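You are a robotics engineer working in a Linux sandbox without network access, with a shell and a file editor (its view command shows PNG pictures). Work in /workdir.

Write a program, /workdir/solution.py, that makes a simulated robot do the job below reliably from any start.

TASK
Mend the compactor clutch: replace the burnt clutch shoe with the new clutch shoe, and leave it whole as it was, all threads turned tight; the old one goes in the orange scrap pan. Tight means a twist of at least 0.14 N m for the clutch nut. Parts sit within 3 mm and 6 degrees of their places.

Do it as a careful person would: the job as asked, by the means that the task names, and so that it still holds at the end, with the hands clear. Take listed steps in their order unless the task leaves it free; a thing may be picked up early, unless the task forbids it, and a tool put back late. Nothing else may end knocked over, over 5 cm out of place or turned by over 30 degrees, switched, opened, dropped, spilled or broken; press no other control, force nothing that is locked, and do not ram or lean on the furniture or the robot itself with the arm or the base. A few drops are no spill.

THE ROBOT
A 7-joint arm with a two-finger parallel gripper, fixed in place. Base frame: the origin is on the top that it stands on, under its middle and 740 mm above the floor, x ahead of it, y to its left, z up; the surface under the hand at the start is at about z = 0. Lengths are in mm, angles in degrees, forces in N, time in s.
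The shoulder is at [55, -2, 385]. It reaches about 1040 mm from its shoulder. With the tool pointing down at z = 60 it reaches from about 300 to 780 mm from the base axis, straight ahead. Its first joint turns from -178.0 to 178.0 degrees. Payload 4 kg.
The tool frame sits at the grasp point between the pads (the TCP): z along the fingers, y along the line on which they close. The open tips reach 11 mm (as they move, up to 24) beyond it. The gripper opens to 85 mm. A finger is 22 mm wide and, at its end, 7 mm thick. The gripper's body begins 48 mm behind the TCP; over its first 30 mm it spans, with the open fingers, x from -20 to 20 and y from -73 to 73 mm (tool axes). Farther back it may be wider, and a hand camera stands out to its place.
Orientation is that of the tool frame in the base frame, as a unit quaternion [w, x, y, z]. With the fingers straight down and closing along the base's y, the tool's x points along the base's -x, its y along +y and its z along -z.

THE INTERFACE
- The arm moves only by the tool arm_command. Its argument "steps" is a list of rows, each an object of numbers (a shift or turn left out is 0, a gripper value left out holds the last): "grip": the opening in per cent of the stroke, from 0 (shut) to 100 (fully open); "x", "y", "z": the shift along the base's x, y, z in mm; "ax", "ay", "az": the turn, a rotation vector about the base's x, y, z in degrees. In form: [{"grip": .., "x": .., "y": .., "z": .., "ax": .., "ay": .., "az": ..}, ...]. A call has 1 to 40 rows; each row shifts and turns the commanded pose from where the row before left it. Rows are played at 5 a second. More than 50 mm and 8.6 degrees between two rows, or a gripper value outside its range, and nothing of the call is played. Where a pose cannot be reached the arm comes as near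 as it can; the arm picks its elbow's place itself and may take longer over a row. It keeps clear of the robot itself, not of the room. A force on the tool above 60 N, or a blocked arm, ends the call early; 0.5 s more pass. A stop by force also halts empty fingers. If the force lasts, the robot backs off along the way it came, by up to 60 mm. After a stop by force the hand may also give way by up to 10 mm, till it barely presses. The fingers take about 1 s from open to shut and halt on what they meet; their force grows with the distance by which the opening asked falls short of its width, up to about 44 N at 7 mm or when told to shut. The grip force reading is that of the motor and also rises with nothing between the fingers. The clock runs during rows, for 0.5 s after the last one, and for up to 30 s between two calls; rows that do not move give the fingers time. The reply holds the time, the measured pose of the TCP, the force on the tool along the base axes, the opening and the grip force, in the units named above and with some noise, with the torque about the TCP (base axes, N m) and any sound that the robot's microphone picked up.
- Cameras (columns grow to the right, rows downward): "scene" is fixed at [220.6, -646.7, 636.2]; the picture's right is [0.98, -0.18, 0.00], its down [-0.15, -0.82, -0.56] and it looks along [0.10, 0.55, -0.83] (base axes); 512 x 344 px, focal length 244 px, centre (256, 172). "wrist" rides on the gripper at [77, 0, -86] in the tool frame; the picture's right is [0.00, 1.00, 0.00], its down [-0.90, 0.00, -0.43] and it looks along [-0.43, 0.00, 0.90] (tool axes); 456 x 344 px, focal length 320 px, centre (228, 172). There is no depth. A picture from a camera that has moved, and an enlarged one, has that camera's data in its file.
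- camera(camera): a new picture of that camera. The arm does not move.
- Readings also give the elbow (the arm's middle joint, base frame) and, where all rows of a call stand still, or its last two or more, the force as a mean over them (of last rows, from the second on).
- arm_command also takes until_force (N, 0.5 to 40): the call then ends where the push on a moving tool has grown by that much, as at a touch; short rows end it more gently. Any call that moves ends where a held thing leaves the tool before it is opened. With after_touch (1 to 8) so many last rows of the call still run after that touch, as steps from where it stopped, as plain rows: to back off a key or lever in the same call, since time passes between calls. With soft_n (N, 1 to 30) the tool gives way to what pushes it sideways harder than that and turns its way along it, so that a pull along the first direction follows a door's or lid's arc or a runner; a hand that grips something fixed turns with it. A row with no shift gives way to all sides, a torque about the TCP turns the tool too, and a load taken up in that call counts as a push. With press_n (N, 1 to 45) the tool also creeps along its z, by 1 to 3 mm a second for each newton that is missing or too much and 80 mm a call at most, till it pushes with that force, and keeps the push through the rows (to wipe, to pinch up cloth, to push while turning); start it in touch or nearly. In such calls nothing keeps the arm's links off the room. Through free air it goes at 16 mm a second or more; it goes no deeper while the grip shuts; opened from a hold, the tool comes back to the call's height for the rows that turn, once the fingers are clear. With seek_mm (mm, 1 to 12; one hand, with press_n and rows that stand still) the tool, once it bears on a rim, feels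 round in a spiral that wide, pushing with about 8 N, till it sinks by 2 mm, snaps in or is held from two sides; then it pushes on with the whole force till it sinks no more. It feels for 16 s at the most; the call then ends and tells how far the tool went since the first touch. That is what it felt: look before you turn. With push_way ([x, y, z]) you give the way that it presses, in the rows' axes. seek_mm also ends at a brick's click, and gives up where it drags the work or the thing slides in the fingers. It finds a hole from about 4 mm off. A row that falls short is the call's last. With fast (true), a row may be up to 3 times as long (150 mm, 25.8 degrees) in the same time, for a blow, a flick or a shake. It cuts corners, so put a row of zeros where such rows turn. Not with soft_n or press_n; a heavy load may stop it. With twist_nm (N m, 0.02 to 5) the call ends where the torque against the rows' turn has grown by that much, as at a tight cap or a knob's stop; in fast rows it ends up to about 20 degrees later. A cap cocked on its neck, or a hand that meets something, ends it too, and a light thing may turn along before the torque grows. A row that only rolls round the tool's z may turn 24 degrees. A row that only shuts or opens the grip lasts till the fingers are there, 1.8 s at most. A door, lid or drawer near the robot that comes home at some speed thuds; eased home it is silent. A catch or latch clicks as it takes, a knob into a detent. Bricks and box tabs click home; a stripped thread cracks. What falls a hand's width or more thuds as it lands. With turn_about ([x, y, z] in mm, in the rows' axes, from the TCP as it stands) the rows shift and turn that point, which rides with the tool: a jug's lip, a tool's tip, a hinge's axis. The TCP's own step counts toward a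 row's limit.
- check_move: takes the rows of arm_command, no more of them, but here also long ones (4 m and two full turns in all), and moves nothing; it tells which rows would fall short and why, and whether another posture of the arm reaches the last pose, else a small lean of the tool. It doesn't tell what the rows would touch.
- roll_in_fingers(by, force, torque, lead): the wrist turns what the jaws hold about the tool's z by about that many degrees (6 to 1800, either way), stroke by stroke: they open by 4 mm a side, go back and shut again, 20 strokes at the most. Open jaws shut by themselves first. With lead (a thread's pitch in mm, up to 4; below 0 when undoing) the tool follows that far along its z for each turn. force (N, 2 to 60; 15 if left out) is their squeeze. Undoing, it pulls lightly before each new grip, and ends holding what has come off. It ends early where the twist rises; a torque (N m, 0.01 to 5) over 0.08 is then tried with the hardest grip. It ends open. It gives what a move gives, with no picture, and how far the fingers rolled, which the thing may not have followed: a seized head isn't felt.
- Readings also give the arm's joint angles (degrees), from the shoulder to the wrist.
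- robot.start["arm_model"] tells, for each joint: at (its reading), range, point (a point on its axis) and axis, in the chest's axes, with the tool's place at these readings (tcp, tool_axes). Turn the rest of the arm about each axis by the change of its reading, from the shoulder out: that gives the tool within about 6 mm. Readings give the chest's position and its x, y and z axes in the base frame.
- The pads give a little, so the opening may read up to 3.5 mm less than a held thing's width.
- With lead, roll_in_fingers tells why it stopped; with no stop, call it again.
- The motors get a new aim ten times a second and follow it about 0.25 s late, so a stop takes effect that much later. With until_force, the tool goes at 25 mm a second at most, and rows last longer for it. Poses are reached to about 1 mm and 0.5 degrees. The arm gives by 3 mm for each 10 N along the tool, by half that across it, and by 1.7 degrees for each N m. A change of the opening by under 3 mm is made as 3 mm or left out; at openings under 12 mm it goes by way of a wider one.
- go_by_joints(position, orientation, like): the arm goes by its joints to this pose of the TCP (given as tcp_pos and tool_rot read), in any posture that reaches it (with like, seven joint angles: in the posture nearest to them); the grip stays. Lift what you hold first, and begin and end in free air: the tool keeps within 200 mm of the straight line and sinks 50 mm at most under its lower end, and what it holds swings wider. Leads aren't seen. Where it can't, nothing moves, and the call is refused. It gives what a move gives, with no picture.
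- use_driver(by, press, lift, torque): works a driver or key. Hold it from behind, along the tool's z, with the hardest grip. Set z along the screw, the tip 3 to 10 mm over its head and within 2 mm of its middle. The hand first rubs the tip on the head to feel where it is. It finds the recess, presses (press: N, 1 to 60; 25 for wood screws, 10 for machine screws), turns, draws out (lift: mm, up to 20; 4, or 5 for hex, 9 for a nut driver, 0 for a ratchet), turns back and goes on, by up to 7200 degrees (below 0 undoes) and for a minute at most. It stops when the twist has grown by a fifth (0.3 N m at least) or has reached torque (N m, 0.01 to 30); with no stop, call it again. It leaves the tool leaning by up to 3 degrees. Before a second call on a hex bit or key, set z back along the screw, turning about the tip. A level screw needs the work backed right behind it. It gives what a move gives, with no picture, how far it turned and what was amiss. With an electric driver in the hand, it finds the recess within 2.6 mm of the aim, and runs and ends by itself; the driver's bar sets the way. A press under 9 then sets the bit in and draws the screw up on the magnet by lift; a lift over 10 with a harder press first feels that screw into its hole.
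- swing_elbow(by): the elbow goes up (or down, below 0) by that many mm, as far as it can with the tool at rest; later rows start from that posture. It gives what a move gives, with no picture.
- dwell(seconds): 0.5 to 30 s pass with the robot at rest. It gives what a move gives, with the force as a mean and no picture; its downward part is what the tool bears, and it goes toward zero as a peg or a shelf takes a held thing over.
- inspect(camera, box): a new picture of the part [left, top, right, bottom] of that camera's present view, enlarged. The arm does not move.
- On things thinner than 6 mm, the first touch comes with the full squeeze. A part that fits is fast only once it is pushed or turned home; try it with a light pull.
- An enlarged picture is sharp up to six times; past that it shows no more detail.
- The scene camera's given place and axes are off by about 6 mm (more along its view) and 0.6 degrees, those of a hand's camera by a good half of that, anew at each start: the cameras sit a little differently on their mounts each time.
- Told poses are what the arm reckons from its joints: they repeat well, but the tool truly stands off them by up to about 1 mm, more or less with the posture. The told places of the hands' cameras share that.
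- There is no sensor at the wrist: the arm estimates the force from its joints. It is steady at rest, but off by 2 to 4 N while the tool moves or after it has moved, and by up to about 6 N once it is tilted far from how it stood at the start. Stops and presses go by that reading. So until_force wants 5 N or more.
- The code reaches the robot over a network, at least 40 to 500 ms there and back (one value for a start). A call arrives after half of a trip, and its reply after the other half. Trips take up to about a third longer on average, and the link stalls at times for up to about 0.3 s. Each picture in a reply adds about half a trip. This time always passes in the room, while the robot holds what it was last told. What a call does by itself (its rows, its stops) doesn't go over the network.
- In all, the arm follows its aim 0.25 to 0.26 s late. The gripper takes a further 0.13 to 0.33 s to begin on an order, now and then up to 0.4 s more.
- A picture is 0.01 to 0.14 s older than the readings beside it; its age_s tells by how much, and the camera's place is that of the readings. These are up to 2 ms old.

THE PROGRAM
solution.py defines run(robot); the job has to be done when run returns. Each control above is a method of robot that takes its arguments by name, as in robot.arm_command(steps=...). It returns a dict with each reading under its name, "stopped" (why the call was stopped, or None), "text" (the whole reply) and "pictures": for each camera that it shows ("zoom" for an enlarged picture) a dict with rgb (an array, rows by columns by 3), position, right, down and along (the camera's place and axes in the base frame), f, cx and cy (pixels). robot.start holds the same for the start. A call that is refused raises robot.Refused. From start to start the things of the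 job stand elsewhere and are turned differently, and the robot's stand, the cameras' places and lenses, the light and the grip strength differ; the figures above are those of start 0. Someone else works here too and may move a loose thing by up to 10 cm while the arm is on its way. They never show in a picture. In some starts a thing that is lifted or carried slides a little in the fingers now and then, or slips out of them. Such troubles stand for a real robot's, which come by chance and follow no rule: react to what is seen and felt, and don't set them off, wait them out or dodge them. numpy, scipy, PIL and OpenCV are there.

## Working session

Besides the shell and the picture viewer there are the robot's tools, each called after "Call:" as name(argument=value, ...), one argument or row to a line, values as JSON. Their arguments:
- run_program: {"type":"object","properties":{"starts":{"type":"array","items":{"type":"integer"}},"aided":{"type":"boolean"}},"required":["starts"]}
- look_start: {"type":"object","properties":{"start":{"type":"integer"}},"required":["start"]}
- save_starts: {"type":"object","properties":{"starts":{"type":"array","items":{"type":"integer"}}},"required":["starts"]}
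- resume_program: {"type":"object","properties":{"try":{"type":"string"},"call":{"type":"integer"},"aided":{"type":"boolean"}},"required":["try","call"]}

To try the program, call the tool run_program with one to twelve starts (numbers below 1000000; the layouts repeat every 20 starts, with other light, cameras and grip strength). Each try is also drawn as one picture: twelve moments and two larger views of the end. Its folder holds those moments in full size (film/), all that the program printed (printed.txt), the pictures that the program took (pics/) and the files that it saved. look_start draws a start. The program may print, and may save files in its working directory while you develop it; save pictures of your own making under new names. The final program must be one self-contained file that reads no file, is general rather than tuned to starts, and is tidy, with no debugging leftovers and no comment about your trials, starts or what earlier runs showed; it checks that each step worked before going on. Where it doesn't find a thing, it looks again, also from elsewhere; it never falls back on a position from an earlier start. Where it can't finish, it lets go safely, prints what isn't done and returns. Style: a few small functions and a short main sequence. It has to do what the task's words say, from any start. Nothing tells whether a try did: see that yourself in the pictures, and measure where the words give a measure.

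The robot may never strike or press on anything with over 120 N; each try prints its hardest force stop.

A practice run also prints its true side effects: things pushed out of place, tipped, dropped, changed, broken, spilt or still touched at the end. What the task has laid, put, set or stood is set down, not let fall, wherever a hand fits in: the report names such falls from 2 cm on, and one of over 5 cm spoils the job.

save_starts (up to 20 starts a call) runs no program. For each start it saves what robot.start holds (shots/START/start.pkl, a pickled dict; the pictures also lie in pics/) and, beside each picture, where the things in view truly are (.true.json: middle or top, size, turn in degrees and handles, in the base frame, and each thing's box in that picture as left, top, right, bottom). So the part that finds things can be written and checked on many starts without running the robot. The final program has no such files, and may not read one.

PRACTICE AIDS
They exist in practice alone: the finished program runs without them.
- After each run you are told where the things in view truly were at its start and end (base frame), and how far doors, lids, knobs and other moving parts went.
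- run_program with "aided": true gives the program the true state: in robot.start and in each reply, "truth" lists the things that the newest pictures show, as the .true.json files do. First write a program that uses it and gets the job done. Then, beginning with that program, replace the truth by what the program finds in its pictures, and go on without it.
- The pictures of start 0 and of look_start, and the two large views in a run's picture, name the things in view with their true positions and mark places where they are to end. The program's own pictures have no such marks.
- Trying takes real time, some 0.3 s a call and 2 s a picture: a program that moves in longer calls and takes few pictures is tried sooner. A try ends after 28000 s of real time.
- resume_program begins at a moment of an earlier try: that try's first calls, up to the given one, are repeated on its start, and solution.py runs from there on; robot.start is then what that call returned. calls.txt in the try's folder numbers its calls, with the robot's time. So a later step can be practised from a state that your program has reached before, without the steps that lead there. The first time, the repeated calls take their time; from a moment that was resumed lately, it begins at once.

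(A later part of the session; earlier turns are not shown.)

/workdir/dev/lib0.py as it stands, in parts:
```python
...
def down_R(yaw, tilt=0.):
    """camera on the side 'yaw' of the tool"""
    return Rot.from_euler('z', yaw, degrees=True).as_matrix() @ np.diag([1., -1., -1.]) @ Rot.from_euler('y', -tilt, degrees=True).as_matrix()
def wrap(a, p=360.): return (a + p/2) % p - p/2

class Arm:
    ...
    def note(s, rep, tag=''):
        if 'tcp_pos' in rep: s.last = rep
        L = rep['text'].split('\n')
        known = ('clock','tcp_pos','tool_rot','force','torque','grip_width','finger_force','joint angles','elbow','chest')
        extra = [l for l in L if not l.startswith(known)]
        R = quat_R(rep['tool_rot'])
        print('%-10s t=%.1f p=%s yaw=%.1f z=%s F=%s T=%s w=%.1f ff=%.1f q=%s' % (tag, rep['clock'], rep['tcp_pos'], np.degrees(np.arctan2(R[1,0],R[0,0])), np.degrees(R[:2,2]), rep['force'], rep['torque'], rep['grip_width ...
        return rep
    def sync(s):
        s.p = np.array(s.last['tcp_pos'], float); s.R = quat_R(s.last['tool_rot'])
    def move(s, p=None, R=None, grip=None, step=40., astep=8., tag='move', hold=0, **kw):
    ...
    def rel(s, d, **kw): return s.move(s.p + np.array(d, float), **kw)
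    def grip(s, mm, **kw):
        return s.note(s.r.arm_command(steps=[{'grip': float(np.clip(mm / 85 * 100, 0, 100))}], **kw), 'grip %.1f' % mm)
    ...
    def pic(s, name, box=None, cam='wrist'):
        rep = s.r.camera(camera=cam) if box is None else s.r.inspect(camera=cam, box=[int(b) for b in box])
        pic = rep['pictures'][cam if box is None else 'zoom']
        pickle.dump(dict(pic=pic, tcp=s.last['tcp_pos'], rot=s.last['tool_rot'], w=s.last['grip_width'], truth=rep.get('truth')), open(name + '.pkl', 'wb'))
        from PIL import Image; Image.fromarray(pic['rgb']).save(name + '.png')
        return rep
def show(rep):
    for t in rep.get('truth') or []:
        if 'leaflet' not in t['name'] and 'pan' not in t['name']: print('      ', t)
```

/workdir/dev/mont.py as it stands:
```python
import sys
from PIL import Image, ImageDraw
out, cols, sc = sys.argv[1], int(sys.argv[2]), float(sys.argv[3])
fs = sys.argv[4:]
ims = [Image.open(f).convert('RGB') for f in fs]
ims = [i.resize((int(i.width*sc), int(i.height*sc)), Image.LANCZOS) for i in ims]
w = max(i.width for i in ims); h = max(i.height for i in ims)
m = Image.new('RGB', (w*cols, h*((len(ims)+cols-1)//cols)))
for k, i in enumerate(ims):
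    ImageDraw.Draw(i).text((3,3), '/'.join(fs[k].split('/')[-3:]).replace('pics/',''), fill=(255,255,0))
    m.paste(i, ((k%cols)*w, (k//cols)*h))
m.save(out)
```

Call:
run_program(
  starts=[5],
  aided=true,
)

```text
start 5: the program ran to its end; ended at 134 s after 57 calls; force stops 0; side effects: none; picture: runs/003_start5/film.png
truly, at the start (base frame, mm): clutch shoe middle [562.0, -172.0, 9.0], turned -55.0 degrees; clutch drum middle [500.0, -10.0, 71.0], turned 0.0 degrees; thick clutch washer middle [500.0, -10.0, 100.0], turned 0.0 degrees; orange scrap pan top [730.0, 10.0, 4.0], turned 0.0 degrees
truly, at the end (base frame, mm): clutch shoe middle [562.0, -172.0, 9.0], turned -55.0 degrees; clutch drum middle [500.0, -10.0, 71.0], turned 0.0 degrees; thick clutch washer middle [500.0, -10.0, 100.0], turned 0.0 degrees; clutch nut middle [500.0, -10.0, 113.0], turned -1.0 degrees; orange scrap pan top [730.0, 10.0, 4.0], turned 0.0 degrees; clutch leaflet middle [453.0, 248.0, 133.0], turned 7.0 degrees; orange scrap pan middle [730.0, 10.0, 15.0], turned 0.0 degrees
ch as was asked; the commanded pose now lies on the row's line, as far along as the tool got ["joints allow a turn about the tool's z of: [270.0, -220.0]", "stopped in row 10: the force on the tool changed by as much as was asked; the commanded pose now lies on the row's line, as far along as the tool got"]
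move       t=68.2 p=[399.9, -150.3, 24.1] yaw=-0.1 z=[-0.11 -0.23] F=[-1.2, 0.7, 1.1] T=[-0.08, -0.16, -0.04] w=0.0 ff=32.5 q=[-24  52  -1 121   6   8  18]  ['mean force: [-1.2, 0.8, 1.2]', "joints allow a turn about the tool's z of: [270.0, -220.0]"]
move       t=69.0 p=[399.6, -149.4, 39.8] yaw=-0.1 z=[-0.11 -0.23] F=[-0.5, 0.8, -0.1] T=[-0.13, -0.13, -0.2] w=0.0 ff=31.8 q=[-24  49  -1 121   6  10  18]  ["joints allow a turn about the tool's z of: [270.0, -220.0]"]
move       t=70.4 p=[399.7, -149.6, 160.2] yaw=-0.1 z=[0.12 0.46] F=[0.7, -0.3, 0.3] T=[0.04, 0.09, -0.26] w=40.1 ff=0.1 q=[-28  32  -5 119   4  29  20]  ["joints allow a turn about the tool's z of: [260.0, -220.0]"]
move       t=72.0 p=[499.6, -9.6, 159.6] yaw=-0.1 z=[-0.11  0.34] F=[0.6, -0.7, 0.7] T=[0.04, -0.03, -0.11] w=40.1 ff=0.1 q=[ -3  37  -2 106   2  37   0]  ["joints allow a turn about the tool's z of: [230.0, -230.0]"]
move       t=73.2 p=[499.7, -9.9, 130.6] yaw=-0.1 z=[0.   0.34] F=[0.5, 0.2, 0.1] T=[-0.07, 0.06, -0.05] w=40.1 ff=0.1 q=[ -3  40  -2 107   2  32   0]  ["joints allow a turn about the tool's z of: [230.0, -230.0]"]
grip 0.0   t=74.8 p=[499.7, -10.2, 131.1] yaw=-0.1 z=[0.   0.34] F=[0.9, -1.0, 0.2] T=[-0.1, 0.11, -0.08] w=22.1 ff=43.8 q=[ -3  40  -2 107   2  32   0]  ['mean force: [0.69, -0.29, 0.23]', "joints allow a turn about the tool's z of: [230.0, -230.0]"]
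roll       t=133.9 p=[500.2, -10.0, 133.9] yaw=-179.9 z=[-0.34 -0.46] F=[-1.4, 0.1, 0.4] T=[0.0, -0.19, -0.15] w=32.9 ff=0.0 q=[-30  51 -47 106  51  48 137]  ['mean force: [-1.37, 0.12, 0.47]', 'fingers rolled: -720.0', 'strokes: 5']
       {'name': 'clutch shoe', 'centre': [562.0, -172.0, 9.0], 'size': [28.0, 76.0, 18.0], 'yaw': -55.0, 'tilt': 0, 'foot_top_z': [0.0, 18.0]}
       {'name': 'clutch drum', 'centre': [500.0, -10.0, 71.0], 'size': [122.0, 122.0, 51.0], 'yaw': 0.0, 'tilt': 0, 'foot_top_z': [45.0, 96.0]}
       {'name': 'thick clutch washer', 'centre': [500.0, -10.0, 100.0], 'size': [32.0, 32.0, 8.0], 'yaw': 0.0, 'tilt': 0, 'foot_top_z': [96.0, 104.0]}
       {'name': 'clutch nut', 'centre': [500.0, -10.0, 113.0], 'size': [19.0, 22.0, 11.0], 'yaw': -1.0, 'tilt': 0, 'foot_top_z': [107.0, 118.0]}
```

```bash
cd /workdir; sed -e 's/"joints allow[^"]*"//' -e 's/: the force on the tool changed.*got/ touch/' runs/003_start5/printed.txt | cut -c1-200 | grep -v "^move.*p=\[\(399\|400\).*, \(3\|4\)[0-9]\.[0-9]\]"; p=runs/003_start5; python3 dev/mont.py dev/a.png 4 1 $p/{over300,over160,sc160,side,fing85,fing40,fing19,fing0,at_nut,nut_gripped,after_roll}.png
```

```text
move       t=1.3 p=[431.1, -330.2, 431.5] yaw=180.0 z=[ 0.   -0.11] F=[0.5, 0.3, 0.0] T=[-0.09, 0.14, -0.12] w=85.2 ff=0.2 q=[ -34   26   14   69   -6   86 -134]  []
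joints     t=9.4 p=[500.2, -100.1, 399.6] yaw=-0.0 z=[-0.11 -0.11] F=[0.4, 2.0, -0.2] T=[-0.39, -0.19, -0.04] w=85.2 ff=0.0 q=[-13  20  -1  83   0  77  13]  
move       t=10.9 p=[499.8, -10.3, 300.4] yaw=0.0 z=[0.   0.23] F=[0.0, 1.0, 0.5] T=[-0.23, -0.05, -0.2] w=85.2 ff=0.0 q=[-4 24 -3 97  1 59  0]  []
move       t=12.3 p=[499.8, -9.9, 300.3] yaw=-0.1 z=[0.   0.23] F=[-0.1, 0.9, 0.5] T=[-0.21, -0.08, -0.19] w=85.2 ff=0.1 q=[-4 24 -3 97  1 59  0]  ['mean force: [-0.05, 0.91, 0.55]', ]
       {'name': 'clutch shoe', 'centre': [562.0, -172.0, 9.0], 'size': [28.0, 76.0, 18.0], 'yaw': -55.0, 'tilt': 0, 'foot_top_z': [0.0, 18.0]}
       {'name': 'clutch drum', 'centre': [500.0, -10.0, 71.0], 'size': [122.0, 122.0, 51.0], 'yaw': 0.0, 'tilt': 0, 'foot_top_z': [45.0, 96.0]}
       {'name': 'thick clutch washer', 'centre': [500.0, -10.0, 100.0], 'size': [32.0, 32.0, 8.0], 'yaw': 0.0, 'tilt': 0, 'foot_top_z': [96.0, 104.0]}
       {'name': 'clutch nut', 'centre': [500.0, -10.0, 109.0], 'size': [19.0, 22.0, 11.0], 'yaw': 0.0, 'tilt': 0, 'foot_top_z': [104.0, 115.0]}
move       t=13.9 p=[500.1, -10.0, 160.3] yaw=-0.1 z=[0.   0.23] F=[0.3, 2.4, 1.9] T=[-0.44, 0.13, -0.02] w=85.2 ff=0.1 q=[ -3  37  -2 106   2  37   0]  []
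move       t=17.4 p=[499.7, -109.7, 160.4] yaw=-90.1 z=[0. 0.] F=[1.9, 3.1, 0.7] T=[-0.5, 0.4, -0.11] w=85.2 ff=0.0 q=[  1  39  22 104 -22  41 -57]  []
move       t=19.1 p=[500.3, -69.0, 110.6] yaw=-90.2 z=[ 0.14 40.37] F=[-0.4, -0.1, -1.4] T=[0.03, -0.04, -0.18] w=85.2 ff=0.0 q=[-33  59   0  89 -40  66 -28]  []
move       t=21.3 p=[500.2, -69.7, 160.6] yaw=-90.0 z=[ 0.32 -0.16] F=[-0.7, 0.3, -0.9] T=[-0.2, 0.02, -0.14] w=85.2 ff=0.1 q=[  6  38  22 106 -22  39 -61]  []
move       t=24.3 p=[399.9, -149.6, 160.5] yaw=0.2 z=[0.23 0.23] F=[-0.7, 2.7, -1.0] T=[-0.24, 0.01, -0.09] w=85.2 ff=0.0 q=[-27  31  -4 120   4  29  20]  []
grip 85.0  t=26.3 p=[400.3, -149.9, 40.3] yaw=-0.0 z=[0.11 0.23] F=[-0.1, 0.4, -0.5] T=[-0.11, 0.0, -0.11] w=85.2 ff=0.1 q=[-25  49  -2 121   5  10  19]  ['mean force: [-0.12, 0.37, -0.46]', ]
touch      t=30.5 p=[400.2, -149.8, 10.9] yaw=-0.0 z=[0.11 0.11] F=[-1.3, 0.5, 1.0] T=[-0.29, -0.18, -0.07] w=85.2 ff=0.4 q=[-25  54  -1 120   5   6  19] STOP:stopped in row 17 touch"]
move       t=31.9 p=[400.2, -149.8, 11.0] yaw=-0.0 z=[0.11 0.11] F=[-1.5, 0.3, 0.8] T=[-0.28, -0.18, -0.07] w=85.2 ff=0.3 q=[-25  54  -1 120   5   6  19]  ['mean force: [-1.37, 0.34, 0.8]', ]
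move       t=32.7 p=[400.5, -149.8, 25.7] yaw=-0.0 z=[0.23 0.23] F=[-0.4, 1.0, -1.1] T=[-0.3, 0.02, -0.21] w=85.2 ff=0.0 q=[-25  52  -1 121   6   8  19]  []
grip 60.0  t=34.8 p=[400.7, -149.6, 39.9] yaw=-0.0 z=[0.11 0.23] F=[-1.5, 0.7, -0.1] T=[-0.18, -0.15, -0.19] w=60.5 ff=0.0 q=[-25  49  -2 121   5  10  19]  ['mean force: [-1.46, 0.62, -0.17]', ]
touch      t=38.2 p=[400.2, -150.5, 19.2] yaw=-0.0 z=[0.11 0.11] F=[0.2, 1.5, 1.3] T=[-0.31, 0.03, -0.15] w=60.5 ff=0.7 q=[-25  53  -1 120   6   7  19] STOP:stopped in row 13 touch"]
move       t=39.6 p=[400.2, -150.5, 19.3] yaw=-0.0 z=[0.11 0.23] F=[0.5, 1.3, 1.1] T=[-0.29, 0.02, -0.13] w=60.5 ff=0.2 q=[-25  53  -1 120   6   7  19]  ['mean force: [0.31, 1.37, 1.14]', ]
grip 40.0  t=42.5 p=[399.9, -149.5, 39.5] yaw=-0.0 z=[-0.23 -0.23] F=[0.8, 1.4, -1.1] T=[-0.19, 0.06, -0.14] w=40.3 ff=0.0 q=[-24  49  -1 121   5  10  18]  ['mean force: [0.79, 1.43, -1.1]', ]
touch      t=45.5 p=[399.5, -149.8, 22.8] yaw=-0.0 z=[-0.11 -0.11] F=[0.7, 1.5, 1.1] T=[-0.21, -0.01, 0.08] w=40.3 ff=0.3 q=[-24  52  -1 121   6   7  18] STOP:stopped in row 11 touch"]
move       t=46.9 p=[399.5, -149.8, 22.8] yaw=-0.0 z=[-0.11 -0.23] F=[0.9, 1.6, 0.8] T=[-0.21, -0.02, 0.07] w=40.3 ff=0.1 q=[-24  52  -1 121   6   7  18]  ['mean force: [0.89, 1.61, 0.85]', ]
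grip 30.0  t=49.7 p=[400.4, -149.5, 39.8] yaw=-0.0 z=[-0.11 -0.23] F=[1.2, 0.8, -1.3] T=[-0.16, 0.12, -0.05] w=30.5 ff=0.0 q=[-24  49  -1 121   6  10  18]  ['mean force: [1.26, 0.81, -1.27]', ]
touch      t=52.5 p=[400.4, -149.5, 23.8] yaw=-0.0 z=[-0.11 -0.11] F=[0.6, 0.9, 1.0] T=[-0.13, 0.06, 0.04] w=30.5 ff=0.2 q=[-24  52  -1 121   6   8  18] STOP:stopped in row 10 touch"]
move       t=53.9 p=[400.5, -149.6, 23.8] yaw=-0.0 z=[-0.11 -0.23] F=[0.6, 0.9, 0.6] T=[-0.13, 0.07, 0.04] w=30.5 ff=0.0 q=[-24  52  -1 121   6   8  18]  ['mean force: [0.54, 0.98, 0.7]', ]
grip 19.0  t=56.8 p=[400.0, -150.0, 39.8] yaw=-0.0 z=[0.23 0.23] F=[0.4, 0.4, -0.2] T=[-0.03, 0.16, -0.09] w=19.2 ff=0.0 q=[-25  49  -2 121   6  10  19]  ['mean force: [0.36, 0.36, -0.27]', ]
touch      t=59.7 p=[400.2, -149.8, 24.5] yaw=-0.0 z=[0.23 0.23] F=[-0.8, -0.6, 1.0] T=[0.12, -0.09, -0.08] w=19.2 ff=0.0 q=[-25  52  -1 121   6   7  19] STOP:stopped in row 10 touch"]
move       t=61.1 p=[400.2, -149.8, 24.5] yaw=-0.0 z=[0.23 0.23] F=[-0.7, -0.7, 0.7] T=[0.13, -0.08, -0.08] w=19.2 ff=0.1 q=[-25  52  -1 121   6   7  19]  ['mean force: [-0.73, -0.68, 0.81]', ]
grip 0.0   t=64.0 p=[400.2, -150.1, 40.2] yaw=-0.1 z=[-0.11 -0.23] F=[0.1, 1.3, -0.6] T=[-0.14, 0.05, -0.17] w=0.0 ff=31.9 q=[-25  49  -1 121   6  10  18]  ['mean force: [0.18, 1.28, -0.59]', ]
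touch      t=66.9 p=[399.9, -150.3, 24.1] yaw=-0.1 z=[-0.11 -0.23] F=[-1.2, 0.8, 1.5] T=[-0.07, -0.17, -0.03] w=0.0 ff=32.0 q=[-24  52  -1 121   6   8  18] STOP:stopped in row 10 touch"]
move       t=68.2 p=[399.9, -150.3, 24.1] yaw=-0.1 z=[-0.11 -0.23] F=[-1.2, 0.7, 1.1] T=[-0.08, -0.16, -0.04] w=0.0 ff=32.5 q=[-24  52  -1 121   6   8  18]  ['mean force: [-1.2, 0.8, 1.2]', ]
move       t=70.4 p=[399.7, -149.6, 160.2] yaw=-0.1 z=[0.12 0.46] F=[0.7, -0.3, 0.3] T=[0.04, 0.09, -0.26] w=40.1 ff=0.1 q=[-28  32  -5 119   4  29  20]  []
move       t=72.0 p=[499.6, -9.6, 159.6] yaw=-0.1 z=[-0.11  0.34] F=[0.6, -0.7, 0.7] T=[0.04, -0.03, -0.11] w=40.1 ff=0.1 q=[ -3  37  -2 106   2  37   0]  []
move       t=73.2 p=[499.7, -9.9, 130.6] yaw=-0.1 z=[0.   0.34] F=[0.5, 0.2, 0.1] T=[-0.07, 0.06, -0.05] w=40.1 ff=0.1 q=[ -3  40  -2 107   2  32   0]  []
grip 0.0   t=74.8 p=[499.7, -10.2, 131.1] yaw=-0.1 z=[0.   0.34] F=[0.9, -1.0, 0.2] T=[-0.1, 0.11, -0.08] w=22.1 ff=43.8 q=[ -3  40  -2 107   2  32   0]  ['mean force: [0.69, -0.29, 0.23]', ]
roll       t=133.9 p=[500.2, -10.0, 133.9] yaw=-179.9 z=[-0.34 -0.46] F=[-1.4, 0.1, 0.4] T=[0.0, -0.19, -0.15] w=32.9 ff=0.0 q=[-30  51 -47 106  51  48 137]  ['mean force: [-1.37, 0.12, 0.47]', 'finge
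       {'name': 'clutch shoe', 'centre': [562.0, -172.0, 9.0], 'size': [28.0, 76.0, 18.0], 'yaw': -55.0, 'tilt': 0, 'foot_top_z': [0.0, 18.0]}
       {'name': 'clutch drum', 'centre': [500.0, -10.0, 71.0], 'size': [122.0, 122.0, 51.0], 'yaw': 0.0, 'tilt': 0, 'foot_top_z': [45.0, 96.0]}
       {'name': 'thick clutch washer', 'centre': [500.0, -10.0, 100.0], 'size': [32.0, 32.0, 8.0], 'yaw': 0.0, 'tilt': 0, 'foot_top_z': [96.0, 104.0]}
       {'name': 'clutch nut', 'centre': [500.0, -10.0, 113.0], 'size': [19.0, 22.0, 11.0], 'yaw': -1.0, 'tilt': 0, 'foot_top_z': [107.0, 118.0]}
```

View /workdir/dev/a.png

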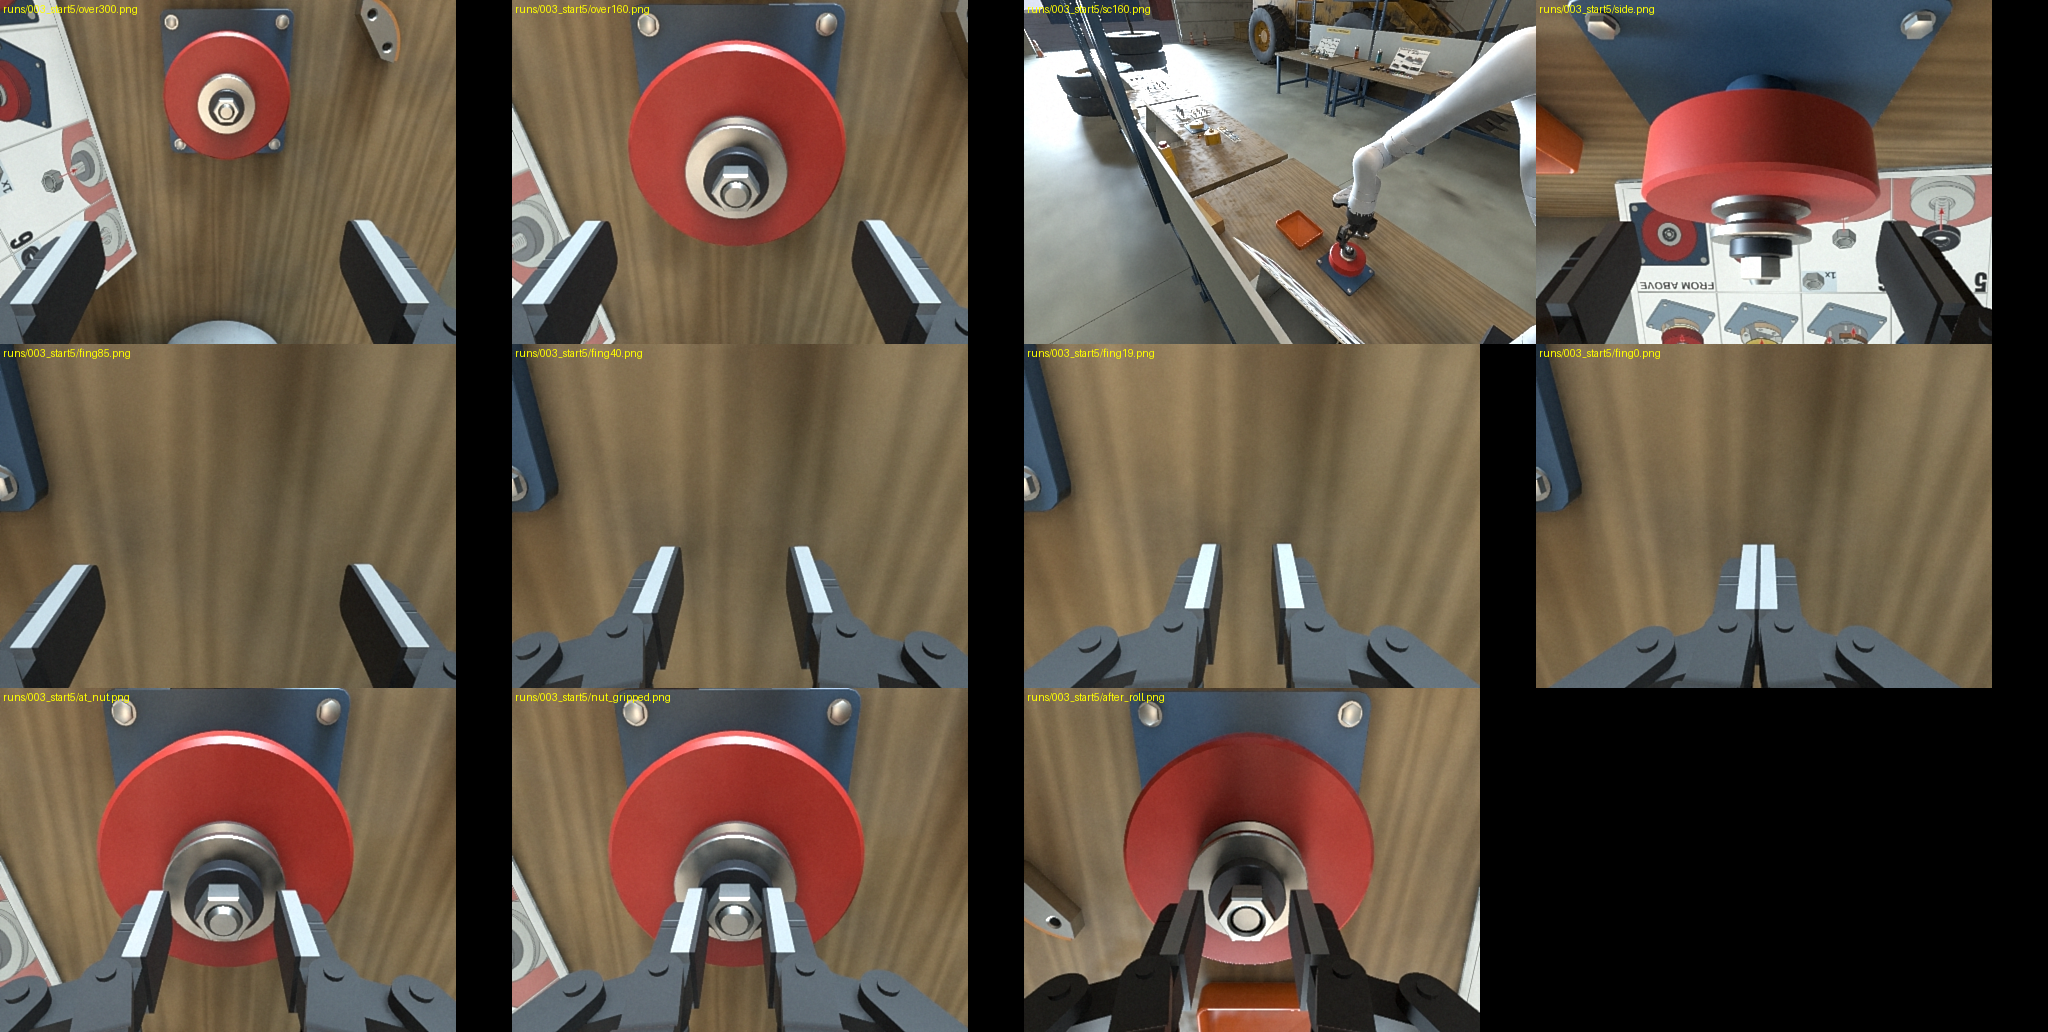

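```bash
cd /workdir; tail -5 runs/003_start5/calls.txt; sed -i "s/'elbow','chest')/'elbow','chest','joints allow','mean force')/" dev/lib0.py; sed -i "s/'STOP:%s' % rep\['stopped'\] if rep\['stopped'\] else '', extra if extra else ''/'STOP:%s' % rep['stopped'][:90] if rep['stopped'] else '', [e for e in extra if e != rep['stopped']] or ''/" dev/lib0.py
cat dev/lib0.py > solution.py; cat >> solution.py <<'EOF'

def putdown(a, xy, z, w, yaw):
    a.move([xy[0], xy[1], a.p[2]], down_R(yaw))
    a.move([xy[0], xy[1], z + 6])
    a.move([xy[0], xy[1], z - 4], step=1, until_force=5, tag='touch')
    a.grip(w); a.sync()
    a.rel([0, 0, 40])

def run(robot):
    a = Arm(robot)
    print(robot.start.keys())
    a.rel([0, 0, 30], grip=40)
    a.move([500, -10, 165], down_R(90))
    a.move([500, -10, 165], down_R(-30))
    a.move([500, -10, 133.5], step=10)
    a.grip(0)
    r = a.note(robot.roll_in_fingers(by=-1800, force=20, lead=-1.75), 'roll')
    print(r['text'], r.keys())
    show(a.pic('after_roll'))
    a.sync()
    a.rel([0, 0, 25], step=5)
    show(a.pic('nut_held'))
    a.pic('nut_held_z', [168, 170, 288, 260])
    a.move(None, down_R(0)) if abs(wrap(np.degrees(np.arctan2(a.R[1,0], a.R[0,0])))) < 170 else a.move(None, down_R(90))
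    putdown(a, [380, -130], 26, 35, 0)
    show(a.pic('nut_down'))
    a.move([380, -130, 160]); a.move([500, -10, 160], grip=46)
    a.pic('washer_on')
    a.move([500, -10, 121.5], step=10)
    a.grip(0)
    a.rel([0, 0, 35], step=5)
    show(a.pic('washer_held'))
    putdown(a, [380, -60], 25, 46, 0)
    a.move([380, -60, 160]); a.move([500, -10, 160], grip=70)
    a.pic('drum_on')
    a.move([500, -10, 101], step=10)
    a.grip(0)
    a.rel([0, 0, 80], step=5, hold=3)
    show(a.pic('drum_held'))
    a.pic('drum_held_sc', cam='scene')
    putdown(a, [440, -190], 56, 70, 0)
    show(a.pic('drum_down'))
    a.move([440, -190, 160]); a.move([500, -10, 160], grip=85)
    show(a.pic('cover_on'))
    a.move([500, -110, 160], down_R(-90))
    a.move([500, -70, 110], down_R(-90, 45))
    a.pic('side')
    a.move([500, -70, 160], down_R(-90))
    a.move([500, -10, 160], down_R(0))
EOF
```

```text
53 73.3 s camera
54 74.8 s arm_command
55 75.0 s camera
56 133.9 s roll_in_fingers
57 134.0 s camera
```

Call:
resume_program(
  try="003_start5",
  call=56,
  aided=true,
)

```text
start 5: the program ran to its end; ended at 270 s after 51 calls; force stops 0; side effects: none; picture: runs/004_start5/film.png
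truly, at the start (base frame, mm): clutch shoe middle [562.0, -172.0, 9.0], turned -55.0 degrees; clutch drum middle [500.0, -10.0, 71.0], turned 0.0 degrees; thick clutch washer middle [500.0, -10.0, 100.0], turned 0.0 degrees; orange scrap pan top [730.0, 10.0, 4.0], turned 0.0 degrees
truly, at the end (base frame, mm): clutch shoe middle [562.0, -172.0, 9.0], turned -55.0 degrees; clutch drum middle [500.0, -10.0, 71.0], turned 0.0 degrees; thick clutch washer middle [500.0, -10.0, 100.0], turned 0.0 degrees; clutch nut middle [500.0, -10.0, 117.0], turned -125.0 degrees; orange scrap pan top [730.0, 10.0, 4.0], turned 0.0 degrees; clutch leaflet middle [453.0, 248.0, 133.0], turned 7.0 degrees; orange scrap pan middle [730.0, 10.0, 15.0], turned 0.0 degrees
1.0], 'yaw': 0.0, 'tilt': 0, 'foot_top_z': [45.0, 96.0]}
       {'name': 'thick clutch washer', 'centre': [500.0, -10.0, 100.0], 'size': [32.0, 32.0, 8.0], 'yaw': 0.0, 'tilt': 0, 'foot_top_z': [96.0, 104.0]}
       {'name': 'clutch nut', 'centre': [500.0, -10.0, 117.0], 'size': [19.0, 22.0, 11.0], 'yaw': -125.0, 'tilt': 0, 'foot_top_z': [112.0, 123.0]}
move       t=263.4 p=[490.7, -28.4, 184.3] yaw=-119.4 z=[ 0.24 -1.32] F=[-0.9, 0.8, -0.2] T=[-0.01, -0.08, -0.19] w=70.3 ff=0.1 q=[ -39   96 -116  106   89  118  175]  ['out of reach, approached as far as the arm can: row 1 (row 1: joint 6, 7 at its end (1 is at the shoulder); short by 21.0 mm and 0.0 degrees)']
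move       t=265.0 p=[551.4, 152.0, 184.8] yaw=-119.4 z=[ 0.1  -1.53] F=[1.1, 0.6, -0.6] T=[-0.19, 0.17, -0.19] w=85.2 ff=0.1 q=[-17  84 -99  88  84 101 169]  
       {'name': 'clutch drum', 'centre': [500.0, -10.0, 71.0], 'size': [122.0, 122.0, 51.0], 'yaw': 0.0, 'tilt': 0, 'foot_top_z': [45.0, 96.0]}
       {'name': 'thick clutch washer', 'centre': [500.0, -10.0, 100.0], 'size': [32.0, 32.0, 8.0], 'yaw': 0.0, 'tilt': 0, 'foot_top_z': [96.0, 104.0]}
       {'name': 'clutch nut', 'centre': [500.0, -10.0, 117.0], 'size': [19.0, 22.0, 11.0], 'yaw': -125.0, 'tilt': 0, 'foot_top_z': [112.0, 123.0]}
move       t=266.5 p=[550.5, 129.6, 184.4] yaw=-113.5 z=[-0.04 -0.57] F=[0.8, 2.3, -1.7] T=[-0.46, 0.13, -0.31] w=85.2 ff=0.1 q=[ -17   94 -113   90   94  114  176]  ['out of reach, approached as far as the arm can: row 1 (row 1: joint 7 at its end (1 is at the shoulder); short by 3.0 mm and 2.0 degrees)']
move       t=267.3 p=[549.9, 130.2, 182.0] yaw=-114.0 z=[0.16 0.38] F=[1.0, 1.3, -1.0] T=[-0.27, 0.13, -0.15] w=85.2 ff=0.0 q=[ -18   94 -113   90   94  113  175]  ['out of reach, approached as far as the arm can: row 1 (row 1: joint 7 at its end (1 is at the shoulder); short by 9.0 mm and 6.0 degrees)']
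move       t=269.3 p=[548.6, 130.2, 228.1] yaw=-120.6 z=[  0.22 -37.59] F=[-0.8, 2.1, -1.3] T=[-0.25, -0.01, -0.27] w=85.2 ff=0.0 q=[  7  72 -71  71  80 118 175]  ['out of reach, approached as far as the arm can: row 6 (row 6: joint 6, 7 at its end (1 is at the shoulder); short by 5.0 mm and 4.0 degrees)']
move       t=270.1 p=[547.8, 130.8, 226.5] yaw=-119.0 z=[  1.31 -37.48] F=[-0.7, 2.0, -0.1] T=[-0.19, 0.01, -0.12] w=85.2 ff=0.1 q=[  7  72 -71  73  80 117 176]  ['out of reach, approached as far as the arm can: row 1 (row 1: joint 6, 7 at its end (1 is at the shoulder); short by 4.0 mm and 6.0 degrees)']
```

```bash
cd /workdir; grep -v "^       {" runs/004_start5/printed.txt | cut -c1-330 | head -32
```

```text
dict_keys(['stopped', 'text', 'clock', 'tcp_pos', 'tool_rot', 'force', 'mean force', 'torque', 'grip_width', 'finger_force', 'joint angles', 'elbow', 'chest position', 'chest axes', 'fingers rolled', 'strokes', 'truth', 'pictures', 'arm_model'])
move       t=135.2 p=[499.7, -9.4, 164.1] yaw=-179.9 z=[-0.46 -0.46] F=[-0.5, 1.2, -1.6] T=[-0.16, -0.14, -0.17] w=39.6 ff=0.1 q=[-32  48 -50 105  48  51 139]  
move       t=138.2 p=[500.4, -10.0, 165.5] yaw=89.8 z=[-0.16  0.  ] F=[0.9, -0.1, -0.2] T=[-0.05, 0.29, -0.23] w=39.6 ff=0.0 q=[-20  40 -27 105  26  42  68]  
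move       t=141.8 p=[500.2, -10.0, 165.0] yaw=-30.0 z=[0.03 0.11] F=[-0.5, -1.1, 0.4] T=[0.15, -0.07, -0.26] w=39.6 ff=0.1 q=[  2  36   6 106  -6  38 -23]  
move       t=143.1 p=[500.0, -10.0, 133.4] yaw=-29.8 z=[-0.11  0.03] F=[0.3, -0.1, 1.4] T=[-0.16, -0.02, -0.08] w=39.6 ff=0.1 q=[  2  40   5 107  -6  33 -22]  
grip 0.0   t=144.5 p=[500.0, -10.0, 133.6] yaw=-29.8 z=[-0.11  0.03] F=[0.2, -0.2, 1.6] T=[-0.15, -0.01, -0.08] w=18.7 ff=44.1 q=[  2  40   5 107  -6  33 -22]  
roll       t=221.6 p=[500.1, -9.6, 138.0] yaw=-150.0 z=[ 0.15 -0.55] F=[-1.0, 0.5, 0.0] T=[-0.47, -0.07, -0.18] w=29.3 ff=0.0 q=[-34  53 -53 106  56  51 162]  ['fingers rolled: -960.0', 'strokes: 6']
clock: 221.6
tcp_pos: [500.1, -9.6, 138.0]
tool_rot: [0.0, -0.259, 0.966, -0.005]
force: [-1.0, 0.5, 0.0]
mean force: [-0.96, 0.53, 0.1]
torque: [-0.47, -0.07, -0.18]
grip_width: 29.3
finger_force: 0.0
joint angles: [-33.6, 53.2, -53.1, 106.1, 56.1, 51.3, 162.3]
elbow: [333.8, -192.0, 641.2]
chest position: [0.0, -0.0, 384.8]
chest axes: [[1.0, 0.0, 0.0], [0.0, 1.0, 0.0], [0.0, 0.0, 1.0]]
fingers rolled: -960.0
strokes: 6 dict_keys(['stopped', 'text', 'clock', 'tcp_pos', 'tool_rot', 'force', 'mean force', 'torque', 'grip_width', 'finger_force', 'joint angles', 'elbow', 'chest position', 'chest axes', 'fingers rolled', 'strokes', 'truth', 'pictures'])
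move       t=223.4 p=[500.5, -10.0, 163.2] yaw=-150.0 z=[ 0.26 -0.52] F=[-0.2, -0.2, -0.2] T=[-0.22, 0.08, -0.19] w=29.3 ff=0.1 q=[-35  51 -56 105  53  54 164]  
move       t=226.2 p=[498.3, -10.3, 162.5] yaw=-118.9 z=[ 0.23 -0.39] F=[1.4, 1.1, -0.6] T=[-0.19, 0.33, -0.34] w=29.3 ff=0.0 q=[ -39   95 -111  105   90  112  175]  ['out of reach, approached as far as the arm can: row 5 (row 5: joint 7 at its end (1 is at the shoulder); short by 2.0 mm and 8.0 degrees)']
move       t=227.7 p=[417.3, -89.0, 162.0] yaw=-119.0 z=[ 0.35 -0.59] F=[0.7, 1.8, 0.3] T=[-0.25, 0.32, -0.02] w=29.3 ff=0.0 q=[ -52   99 -116  119   86  117  176]  ['out of reach, approached as far as the arm can: row 4 (row 4: joint 6, 7 at its end (1 is at the shoulder); short by 23.0 mm and 0.0 degrees)']
move       t=228.5 p=[415.7, -88.7, 148.5] yaw=-119.4 z=[ 0.31 -0.75] F=[1.8, 0.4, 1.0] T=[-0.12, 0.45, -0.09] w=29.3 ff=0.0 q=[ -53  101 -115  120   88  118  175]  ['out of reach, approached as far as the arm can: row 1 (row 1: joint 6, 7 at its end (1 is at the shoulder); short by 19.0 mm and 0.0 degrees)']
touch      t=231.2 p=[414.9, -89.0, 138.6] yaw=-119.5 z=[ 0.31 -0.75] F=[2.0, 0.7, 0.4] T=[-0.19, 0.38, -0.17] w=29.3 ff=0.1 q=[ -53  102 -114  120   89  117  176]  
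grip 35.0  t=232.3 p=[415.0, -89.1, 138.7] yaw=-120.0 z=[ 0.3  -0.75] F=[2.0, 0.9, 0.3] T=[-0.25, 0.42, -0.17] w=35.3 ff=0.0 q=[ -53  102 -114  120   89  117  175]  
move       t=233.1 p=[415.3, -88.2, 177.8] yaw=-119.3 z=[ 0.36 -0.85] F=[0.2, 0.8, -0.2] T=[-0.08, 0.03, -0.17] w=35.3 ff=0.0 q=[ -54   94 -113  119   82  113  175]  
move       t=234.5 p=[397.1, -107.5, 169.1] yaw=-119.9 z=[ 0.3  -0.75] F=[1.3, 1.0, 0.6] T=[-0.12, 0.19, 0.03] w=35.3 ff=0.1 q=[ -56   98 -117  122   84  117  175]  ['out of reach, approached as far as the arm can: row 2 (row 2: joint 6, 7 at its end (1 is at the shoulder); short by 29.0 mm and 0.0 degrees)']
move       t=236.1 p=[517.3, 12.9, 169.3] yaw=-119.9 z=[ 0.   -0.92] F=[-0.1, -0.5, -0.3] T=[0.03, 0.04, -0.18] w=46.1 ff=0.0 q=[ -37   86 -100  101   84  100  175]  
move       t=237.7 p=[516.6, 12.8, 130.4] yaw=-119.9 z=[ 0.3  -0.75] F=[-1.6, 0.1, 0.4] T=[-0.11, -0.16, -0.04] w=46.1 ff=0.1 q=[-38  89 -97 103  88  97 175]  
grip 0.0   t=239.3 p=[516.5, 12.7, 130.3] yaw=-119.9 z=[ 0.3  -0.75] F=[-1.6, 0.2, 0.5] T=[-0.12, -0.16, -0.04] w=0.0 ff=35.3 q=[-38  89 -97 103  88  97 175]  
```

```bash
cd /workdir; cat > dev/lib0.py <<'EOF'
import numpy as np, os, pickle
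from scipy.spatial.transform import Rotation as Rot
np.set_printoptions(precision=2, suppress=True, linewidth=200)

def quat_R(q): return Rot.from_quat([q[1], q[2], q[3], q[0]]).as_matrix()
def R_quat(R):
    q = Rot.from_matrix(R).as_quat(); return [float(q[3]), float(q[0]), float(q[1]), float(q[2])]
def down_R(yaw, tilt=(0., 0.)):
    """camera on the side 'yaw' of the tool; tilt is a rotation vector in tool x, y"""
    return Rot.from_euler('z', yaw, degrees=True).as_matrix() @ np.diag([1., -1., -1.]) @ Rot.from_rotvec([tilt[0], tilt[1], 0], degrees=True).as_matrix()
def wrap(a, p=360.): return (a + p/2) % p - p/2
def azim(p): return np.degrees(np.arctan2(p[1], p[0] - 60))
def split_R(R):
    q = Rot.from_matrix(R @ np.diag([1., -1., -1.])).as_quat()
    yaw = wrap(np.degrees(2 * np.arctan2(q[2], q[3])))
    return yaw, Rot.from_matrix(down_R(yaw).T @ R).as_rotvec(degrees=True)[:2]

class Arm:
    def __init__(s, robot):
        s.r = robot; s.last = robot.start; s.sync()
    def note(s, rep, tag=''):
        if 'tcp_pos' in rep: s.last = rep
        L = rep['text'].split('\n')
        known = ('clock','tcp_pos','tool_rot','force','torque','grip_width','finger_force','joint angles','elbow','chest','joints allow','mean force')
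        extra = [l for l in L if not l.startswith(known) and l != rep['stopped']]
        yaw, tilt = split_R(quat_R(rep['tool_rot']))
        print('%-10s t=%.1f p=%s yaw=%.1f tl=%s F=%s T=%s w=%.1f ff=%.1f q=%s' % (tag, rep['clock'], rep['tcp_pos'], yaw, tilt.round(1), rep.get('mean force', rep['force']), rep['torque'], rep['grip_width'], rep['finger_force'], np.round(rep['joint angles']).astype(int)), 'STOP:%s' % rep['stopped'][:200].replace('the force on the tool changed by as much as was asked; the commanded pose now lies on the row\'s line, as far along as the tool got', 'touch') if rep['stopped'] else '', extra or '')
        if 'out of reach' in rep['text']: raise RuntimeError('short')
        return rep
    def sync(s):
        s.p = np.array(s.last['tcp_pos'], float)
        yaw, s.tilt = split_R(quat_R(s.last['tool_rot']))
        e = azim(s.p) + s.last['joint angles'][6]
        s.yaw = e + wrap(yaw - e)
    def move(s, p=None, yaw=None, tilt=(0, 0), grip=None, step=40., astep=8., tag='move', hold=0, **kw):
        p = s.p if p is None else np.array(p, float)
        yaw = s.yaw if yaw is None else azim(p) + wrap(yaw - azim(p))
        tilt = np.array(tilt, float)
        n = int(max(1, np.ceil(np.linalg.norm(p - s.p) / step), np.ceil(np.hypot(yaw - s.yaw, np.linalg.norm(tilt - s.tilt)) / astep)))
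        Rs = [down_R(s.yaw + (yaw - s.yaw) * k / n, s.tilt + (tilt - s.tilt) * k / n) for k in range(n + 1)]
        rows = [dict(zip(['x', 'y', 'z', 'ax', 'ay', 'az'], map(float, np.r_[(p - s.p) / n, Rot.from_matrix(b @ a.T).as_rotvec(degrees=True)]))) for a, b in zip(Rs, Rs[1:])]
        if grip is not None: rows[0]['grip'] = float(grip / 85 * 100)
        rows += [{'x': 0}] * hold
        while rows:
            rep = s.note(s.r.arm_command(steps=rows[:40], **kw), tag); rows = rows[40:]
            if rep['stopped']: s.sync(); return rep
        s.p, s.yaw, s.tilt = p, yaw, tilt
        return rep
    def rel(s, d, **kw): return s.move(s.p + np.array(d, float), tilt=s.tilt, **kw)
    def grip(s, mm, **kw):
        return s.note(s.r.arm_command(steps=[{'grip': float(np.clip(mm / 85 * 100, 0, 100))}], **kw), 'grip %.1f' % mm)
    def joints(s, p, yaw):
        az = azim(p)
        like = [az, 25, 0, 90, 0, 65, wrap(yaw - az)]
        rep = s.note(s.r.go_by_joints(position=[float(v) for v in p], orientation=R_quat(down_R(yaw)), like=[float(v) for v in like]), 'joints')
        s.sync(); return rep
    def pic(s, name, box=None, cam='wrist'):
        rep = s.r.camera(camera=cam) if box is None else s.r.inspect(camera=cam, box=[int(b) for b in box])
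        pic = rep['pictures'][cam if box is None else 'zoom']
        pickle.dump(dict(pic=pic, tcp=s.last['tcp_pos'], rot=s.last['tool_rot'], w=s.last['grip_width'], truth=rep.get('truth')), open(name + '.pkl', 'wb'))
        from PIL import Image; Image.fromarray(pic['rgb']).save(name + '.png')
        return rep
def show(rep, *names):
    for t in rep.get('truth') or []:
        if 'leaflet' not in t['name'] and 'pan' not in t['name'] and (not names or any(n in t['name'] for n in names)): print('      ', t['name'], t['centre'], t['size'], 'yaw', t['yaw'], 'tilt', t['tilt'], t['foot_top_z'], {k: v for k, v in t.items() if k not in ('name','centre','size','yaw','tilt','foot_top_z')} or '')

def putdown(a, xy, z, w, yaw):
    a.move([xy[0], xy[1], a.p[2]], yaw)
    a.move([xy[0], xy[1], z + 6])
    a.move([xy[0], xy[1], z - 4], step=1, until_force=5, tag='touch')
    a.grip(w); a.sync()
    a.rel([0, 0, 40])
EOF
head -8 runs/004_start5/calls.txt
cat dev/lib0.py > solution.py; cat >> solution.py <<'EOF'

def run(robot):
    a = Arm(robot)
    z = a.p[2]
    a.rel([0, 0, 30], grip=36)
    a.move([500, -10, 165], -30)
    a.move([500, -10, z], step=10)
    for k in range(3):
        r = a.note(robot.roll_in_fingers(by=-1800, force=20, lead=-1.75), 'roll')
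        show(a.pic('after_roll'), 'nut')
        if r['finger_force'] > 5: break
    print(r['text'], r.keys())
    a.sync()
    a.rel([0, 0, 25], step=5)
    show(a.pic('nut_held'), 'nut')
    a.pic('nut_held_z', [168, 170, 288, 260])
    putdown(a, [380, -130], 26, 35, 0)
    show(a.pic('nut_down'), 'nut')
    a.move([380, -130, 160]); a.move([500, -10, 160], grip=46)
    a.pic('washer_on')
    a.move([500, -10, 121.5], step=10)
    a.grip(0)
    a.rel([0, 0, 35], step=5)
    show(a.pic('washer_held'), 'washer')
    putdown(a, [380, -60], 25, 46, 0)
    a.move([380, -60, 160]); a.move([500, -10, 160], grip=70)
    a.pic('drum_on')
    a.move([500, -10, 101], step=10)
    a.grip(0)
    a.rel([0, 0, 80], step=5, hold=3)
    show(a.pic('drum_held'), 'drum')
    putdown(a, [440, -190], 56, 70, 0)
    show(a.pic('drum_down'), 'drum')
    a.move([440, -190, 160]); a.move([500, -10, 160], grip=85)
    show(a.pic('cover_on'))
    a.move([500, -110, 160], -90)
    a.move([500, -70, 110], -90, (0, -45))
    a.pic('side')
    a.move([500, -70, 160], -90)
    a.move([500, -10, 160], 0)
EOF
```

```text
1 1.3 s arm_command
2 9.4 s go_by_joints
3 10.9 s arm_command
4 12.3 s arm_command
5 12.4 s camera
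6 13.9 s arm_command
7 14.0 s camera
8 14.2 s camera
```

```bash
cd /workdir; grep -n roll runs/004_start5/calls.txt
```

```text
56:56 133.9 s roll_in_fingers
62:62 221.6 s roll_in_fingers
```

Call:
resume_program(
  try="004_start5",
  call=62,
  aided=true,
)

```text
start 5: the program ran to its end; ended at 338 s after 47 calls; force stops 0; side effects: none; picture: runs/005_start5/film.png
truly, at the start (base frame, mm): clutch shoe middle [562.0, -172.0, 9.0], turned -55.0 degrees; clutch drum middle [500.0, -10.0, 71.0], turned 0.0 degrees; thick clutch washer middle [500.0, -10.0, 100.0], turned 0.0 degrees; orange scrap pan top [730.0, 10.0, 4.0], turned 0.0 degrees
truly, at the end (base frame, mm): clutch shoe middle [500.0, -53.0, 53.0], turned -90.0 degrees; clutch shoe middle [537.0, 12.0, 53.0], turned 30.0 degrees; clutch shoe middle [562.0, -172.0, 9.0], turned -55.0 degrees; shoe keeper plate middle [500.0, -10.0, 69.0], turned 0.0 degrees; clutch drum middle [440.0, -190.0, 25.0], turned 0.0 degrees; thick clutch washer middle [380.0, -60.0, 4.0], turned 0.0 degrees; clutch nut middle [381.0, -129.0, 5.0], turned -90.0 degrees; burnt clutch shoe middle [463.0, 12.0, 53.0], turned 150.0 degrees; orange scrap pan top [730.0, 10.0, 4.0], turned 0.0 degrees; clutch leaflet middle [453.0, 248.0, 133.0], turned 7.0 degrees; orange scrap pan middle [730.0, 10.0, 15.0], turned 0.0 degrees
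, -4.7] T=[-0.31, -0.12, -0.19] w=52.1 ff=43.5 q=[-29  33  -3 108   2  38  25]  
move       t=321.0 p=[440.0, -190.8, 61.8] yaw=0.0 tl=[ 0.  -0.1] F=[0.7, 0.8, -5.0] T=[-0.16, 0.25, -0.13] w=52.1 ff=42.7 q=[-28  48  -1 111   3  21  24]  
touch      t=323.3 p=[439.5, -190.2, 56.1] yaw=-0.1 tl=[-0.  -0.1] F=[1.1, 1.4, -3.8] T=[-0.2, 0.26, -0.03] w=52.1 ff=43.3 q=[-28  49  -1 111   3  20  24] STOP:stopped in row 9: touch 
grip 70.0  t=324.5 p=[439.6, -190.1, 56.2] yaw=-0.1 tl=[-0.  -0.1] F=[1.1, 1.97, -0.13] T=[-0.26, 0.25, -0.02] w=70.3 ff=0.1 q=[-28  49  -1 111   3  20  24]  
move       t=325.2 p=[439.3, -190.4, 96.1] yaw=-0.1 tl=[-0.1  0. ] F=[0.9, 1.2, -0.4] T=[-0.37, 0.34, -0.07] w=70.3 ff=0.0 q=[-28  44  -2 111   3  25  24]  
       clutch drum [440.0, -190.0, 25.0] [122.0, 122.0, 51.0] yaw 0.0 tilt 0 [0.0, 51.0] 
move       t=326.6 p=[440.2, -189.6, 160.2] yaw=-0.1 tl=[-0.  -0.1] F=[-0.1, 1.0, -0.7] T=[-0.18, 0.09, -0.21] w=70.3 ff=0.0 q=[-28  36  -2 109   2  35  24]  
move       t=328.2 p=[500.2, -10.3, 160.0] yaw=-0.1 tl=[-0.2 -0.1] F=[1.2, 0.1, 0.5] T=[-0.04, 0.08, -0.03] w=85.2 ff=0.1 q=[ -2  37   0 106   1  37   1]  
       clutch shoe [500.0, -53.0, 53.0] [28.0, 76.0, 18.0] yaw -90.0 tilt 0 [44.0, 62.0] 
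       clutch shoe [537.0, 12.0, 53.0] [28.0, 76.0, 18.0] yaw 30.0 tilt 0 [44.0, 62.0] 
       clutch shoe [562.0, -172.0, 9.0] [28.0, 76.0, 18.0] yaw -55.0 tilt 0 [0.0, 18.0] 
       shoe keeper plate [500.0, -10.0, 69.0] [98.0, 98.0, 14.0] yaw 0.0 tilt 0 [62.0, 76.0] 
       clutch drum [440.0, -190.0, 25.0] [122.0, 122.0, 51.0] yaw 0.0 tilt 0 [0.0, 51.0] 
       thick clutch washer [380.0, -60.0, 4.0] [32.0, 32.0, 8.0] yaw 0.0 tilt 0 [0.0, 8.0] 
       clutch nut [381.0, -129.0, 5.0] [19.0, 22.0, 11.0] yaw -90.0 tilt 0 [0.0, 11.0] 
       burnt clutch shoe [463.0, 12.0, 53.0] [28.0, 76.0, 18.0] yaw 150.0 tilt 0 [44.0, 62.0] 
move       t=331.4 p=[500.4, -110.1, 160.2] yaw=-90.1 tl=[ 0.3 -0. ] F=[-0.1, 1.5, -0.7] T=[-0.43, 0.24, -0.11] w=85.2 ff=0.1 q=[  2  39  24 105 -23  41 -55]  
move       t=333.2 p=[500.1, -69.7, 110.0] yaw=-89.7 tl=[  0.1 -44.9] F=[-0.8, -0.8, -1.1] T=[0.19, -0.02, -0.21] w=85.2 ff=0.1 q=[-32  60   1  89 -41  67 -27]  
move       t=335.5 p=[500.5, -69.9, 159.8] yaw=-90.1 tl=[0. 0.] F=[-0.3, 0.3, 0.3] T=[-0.15, 0.0, -0.2] w=85.2 ff=0.0 q=[  7  39  24 106 -23  40 -60]  
move       t=338.4 p=[500.2, -9.5, 160.1] yaw=0.2 tl=[-0.1  0.3] F=[-0.4, 0.2, 0.5] T=[-0.21, -0.11, -0.09] w=85.2 ff=0.0 q=[ -2  37  -1 107   1  36   1]
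```

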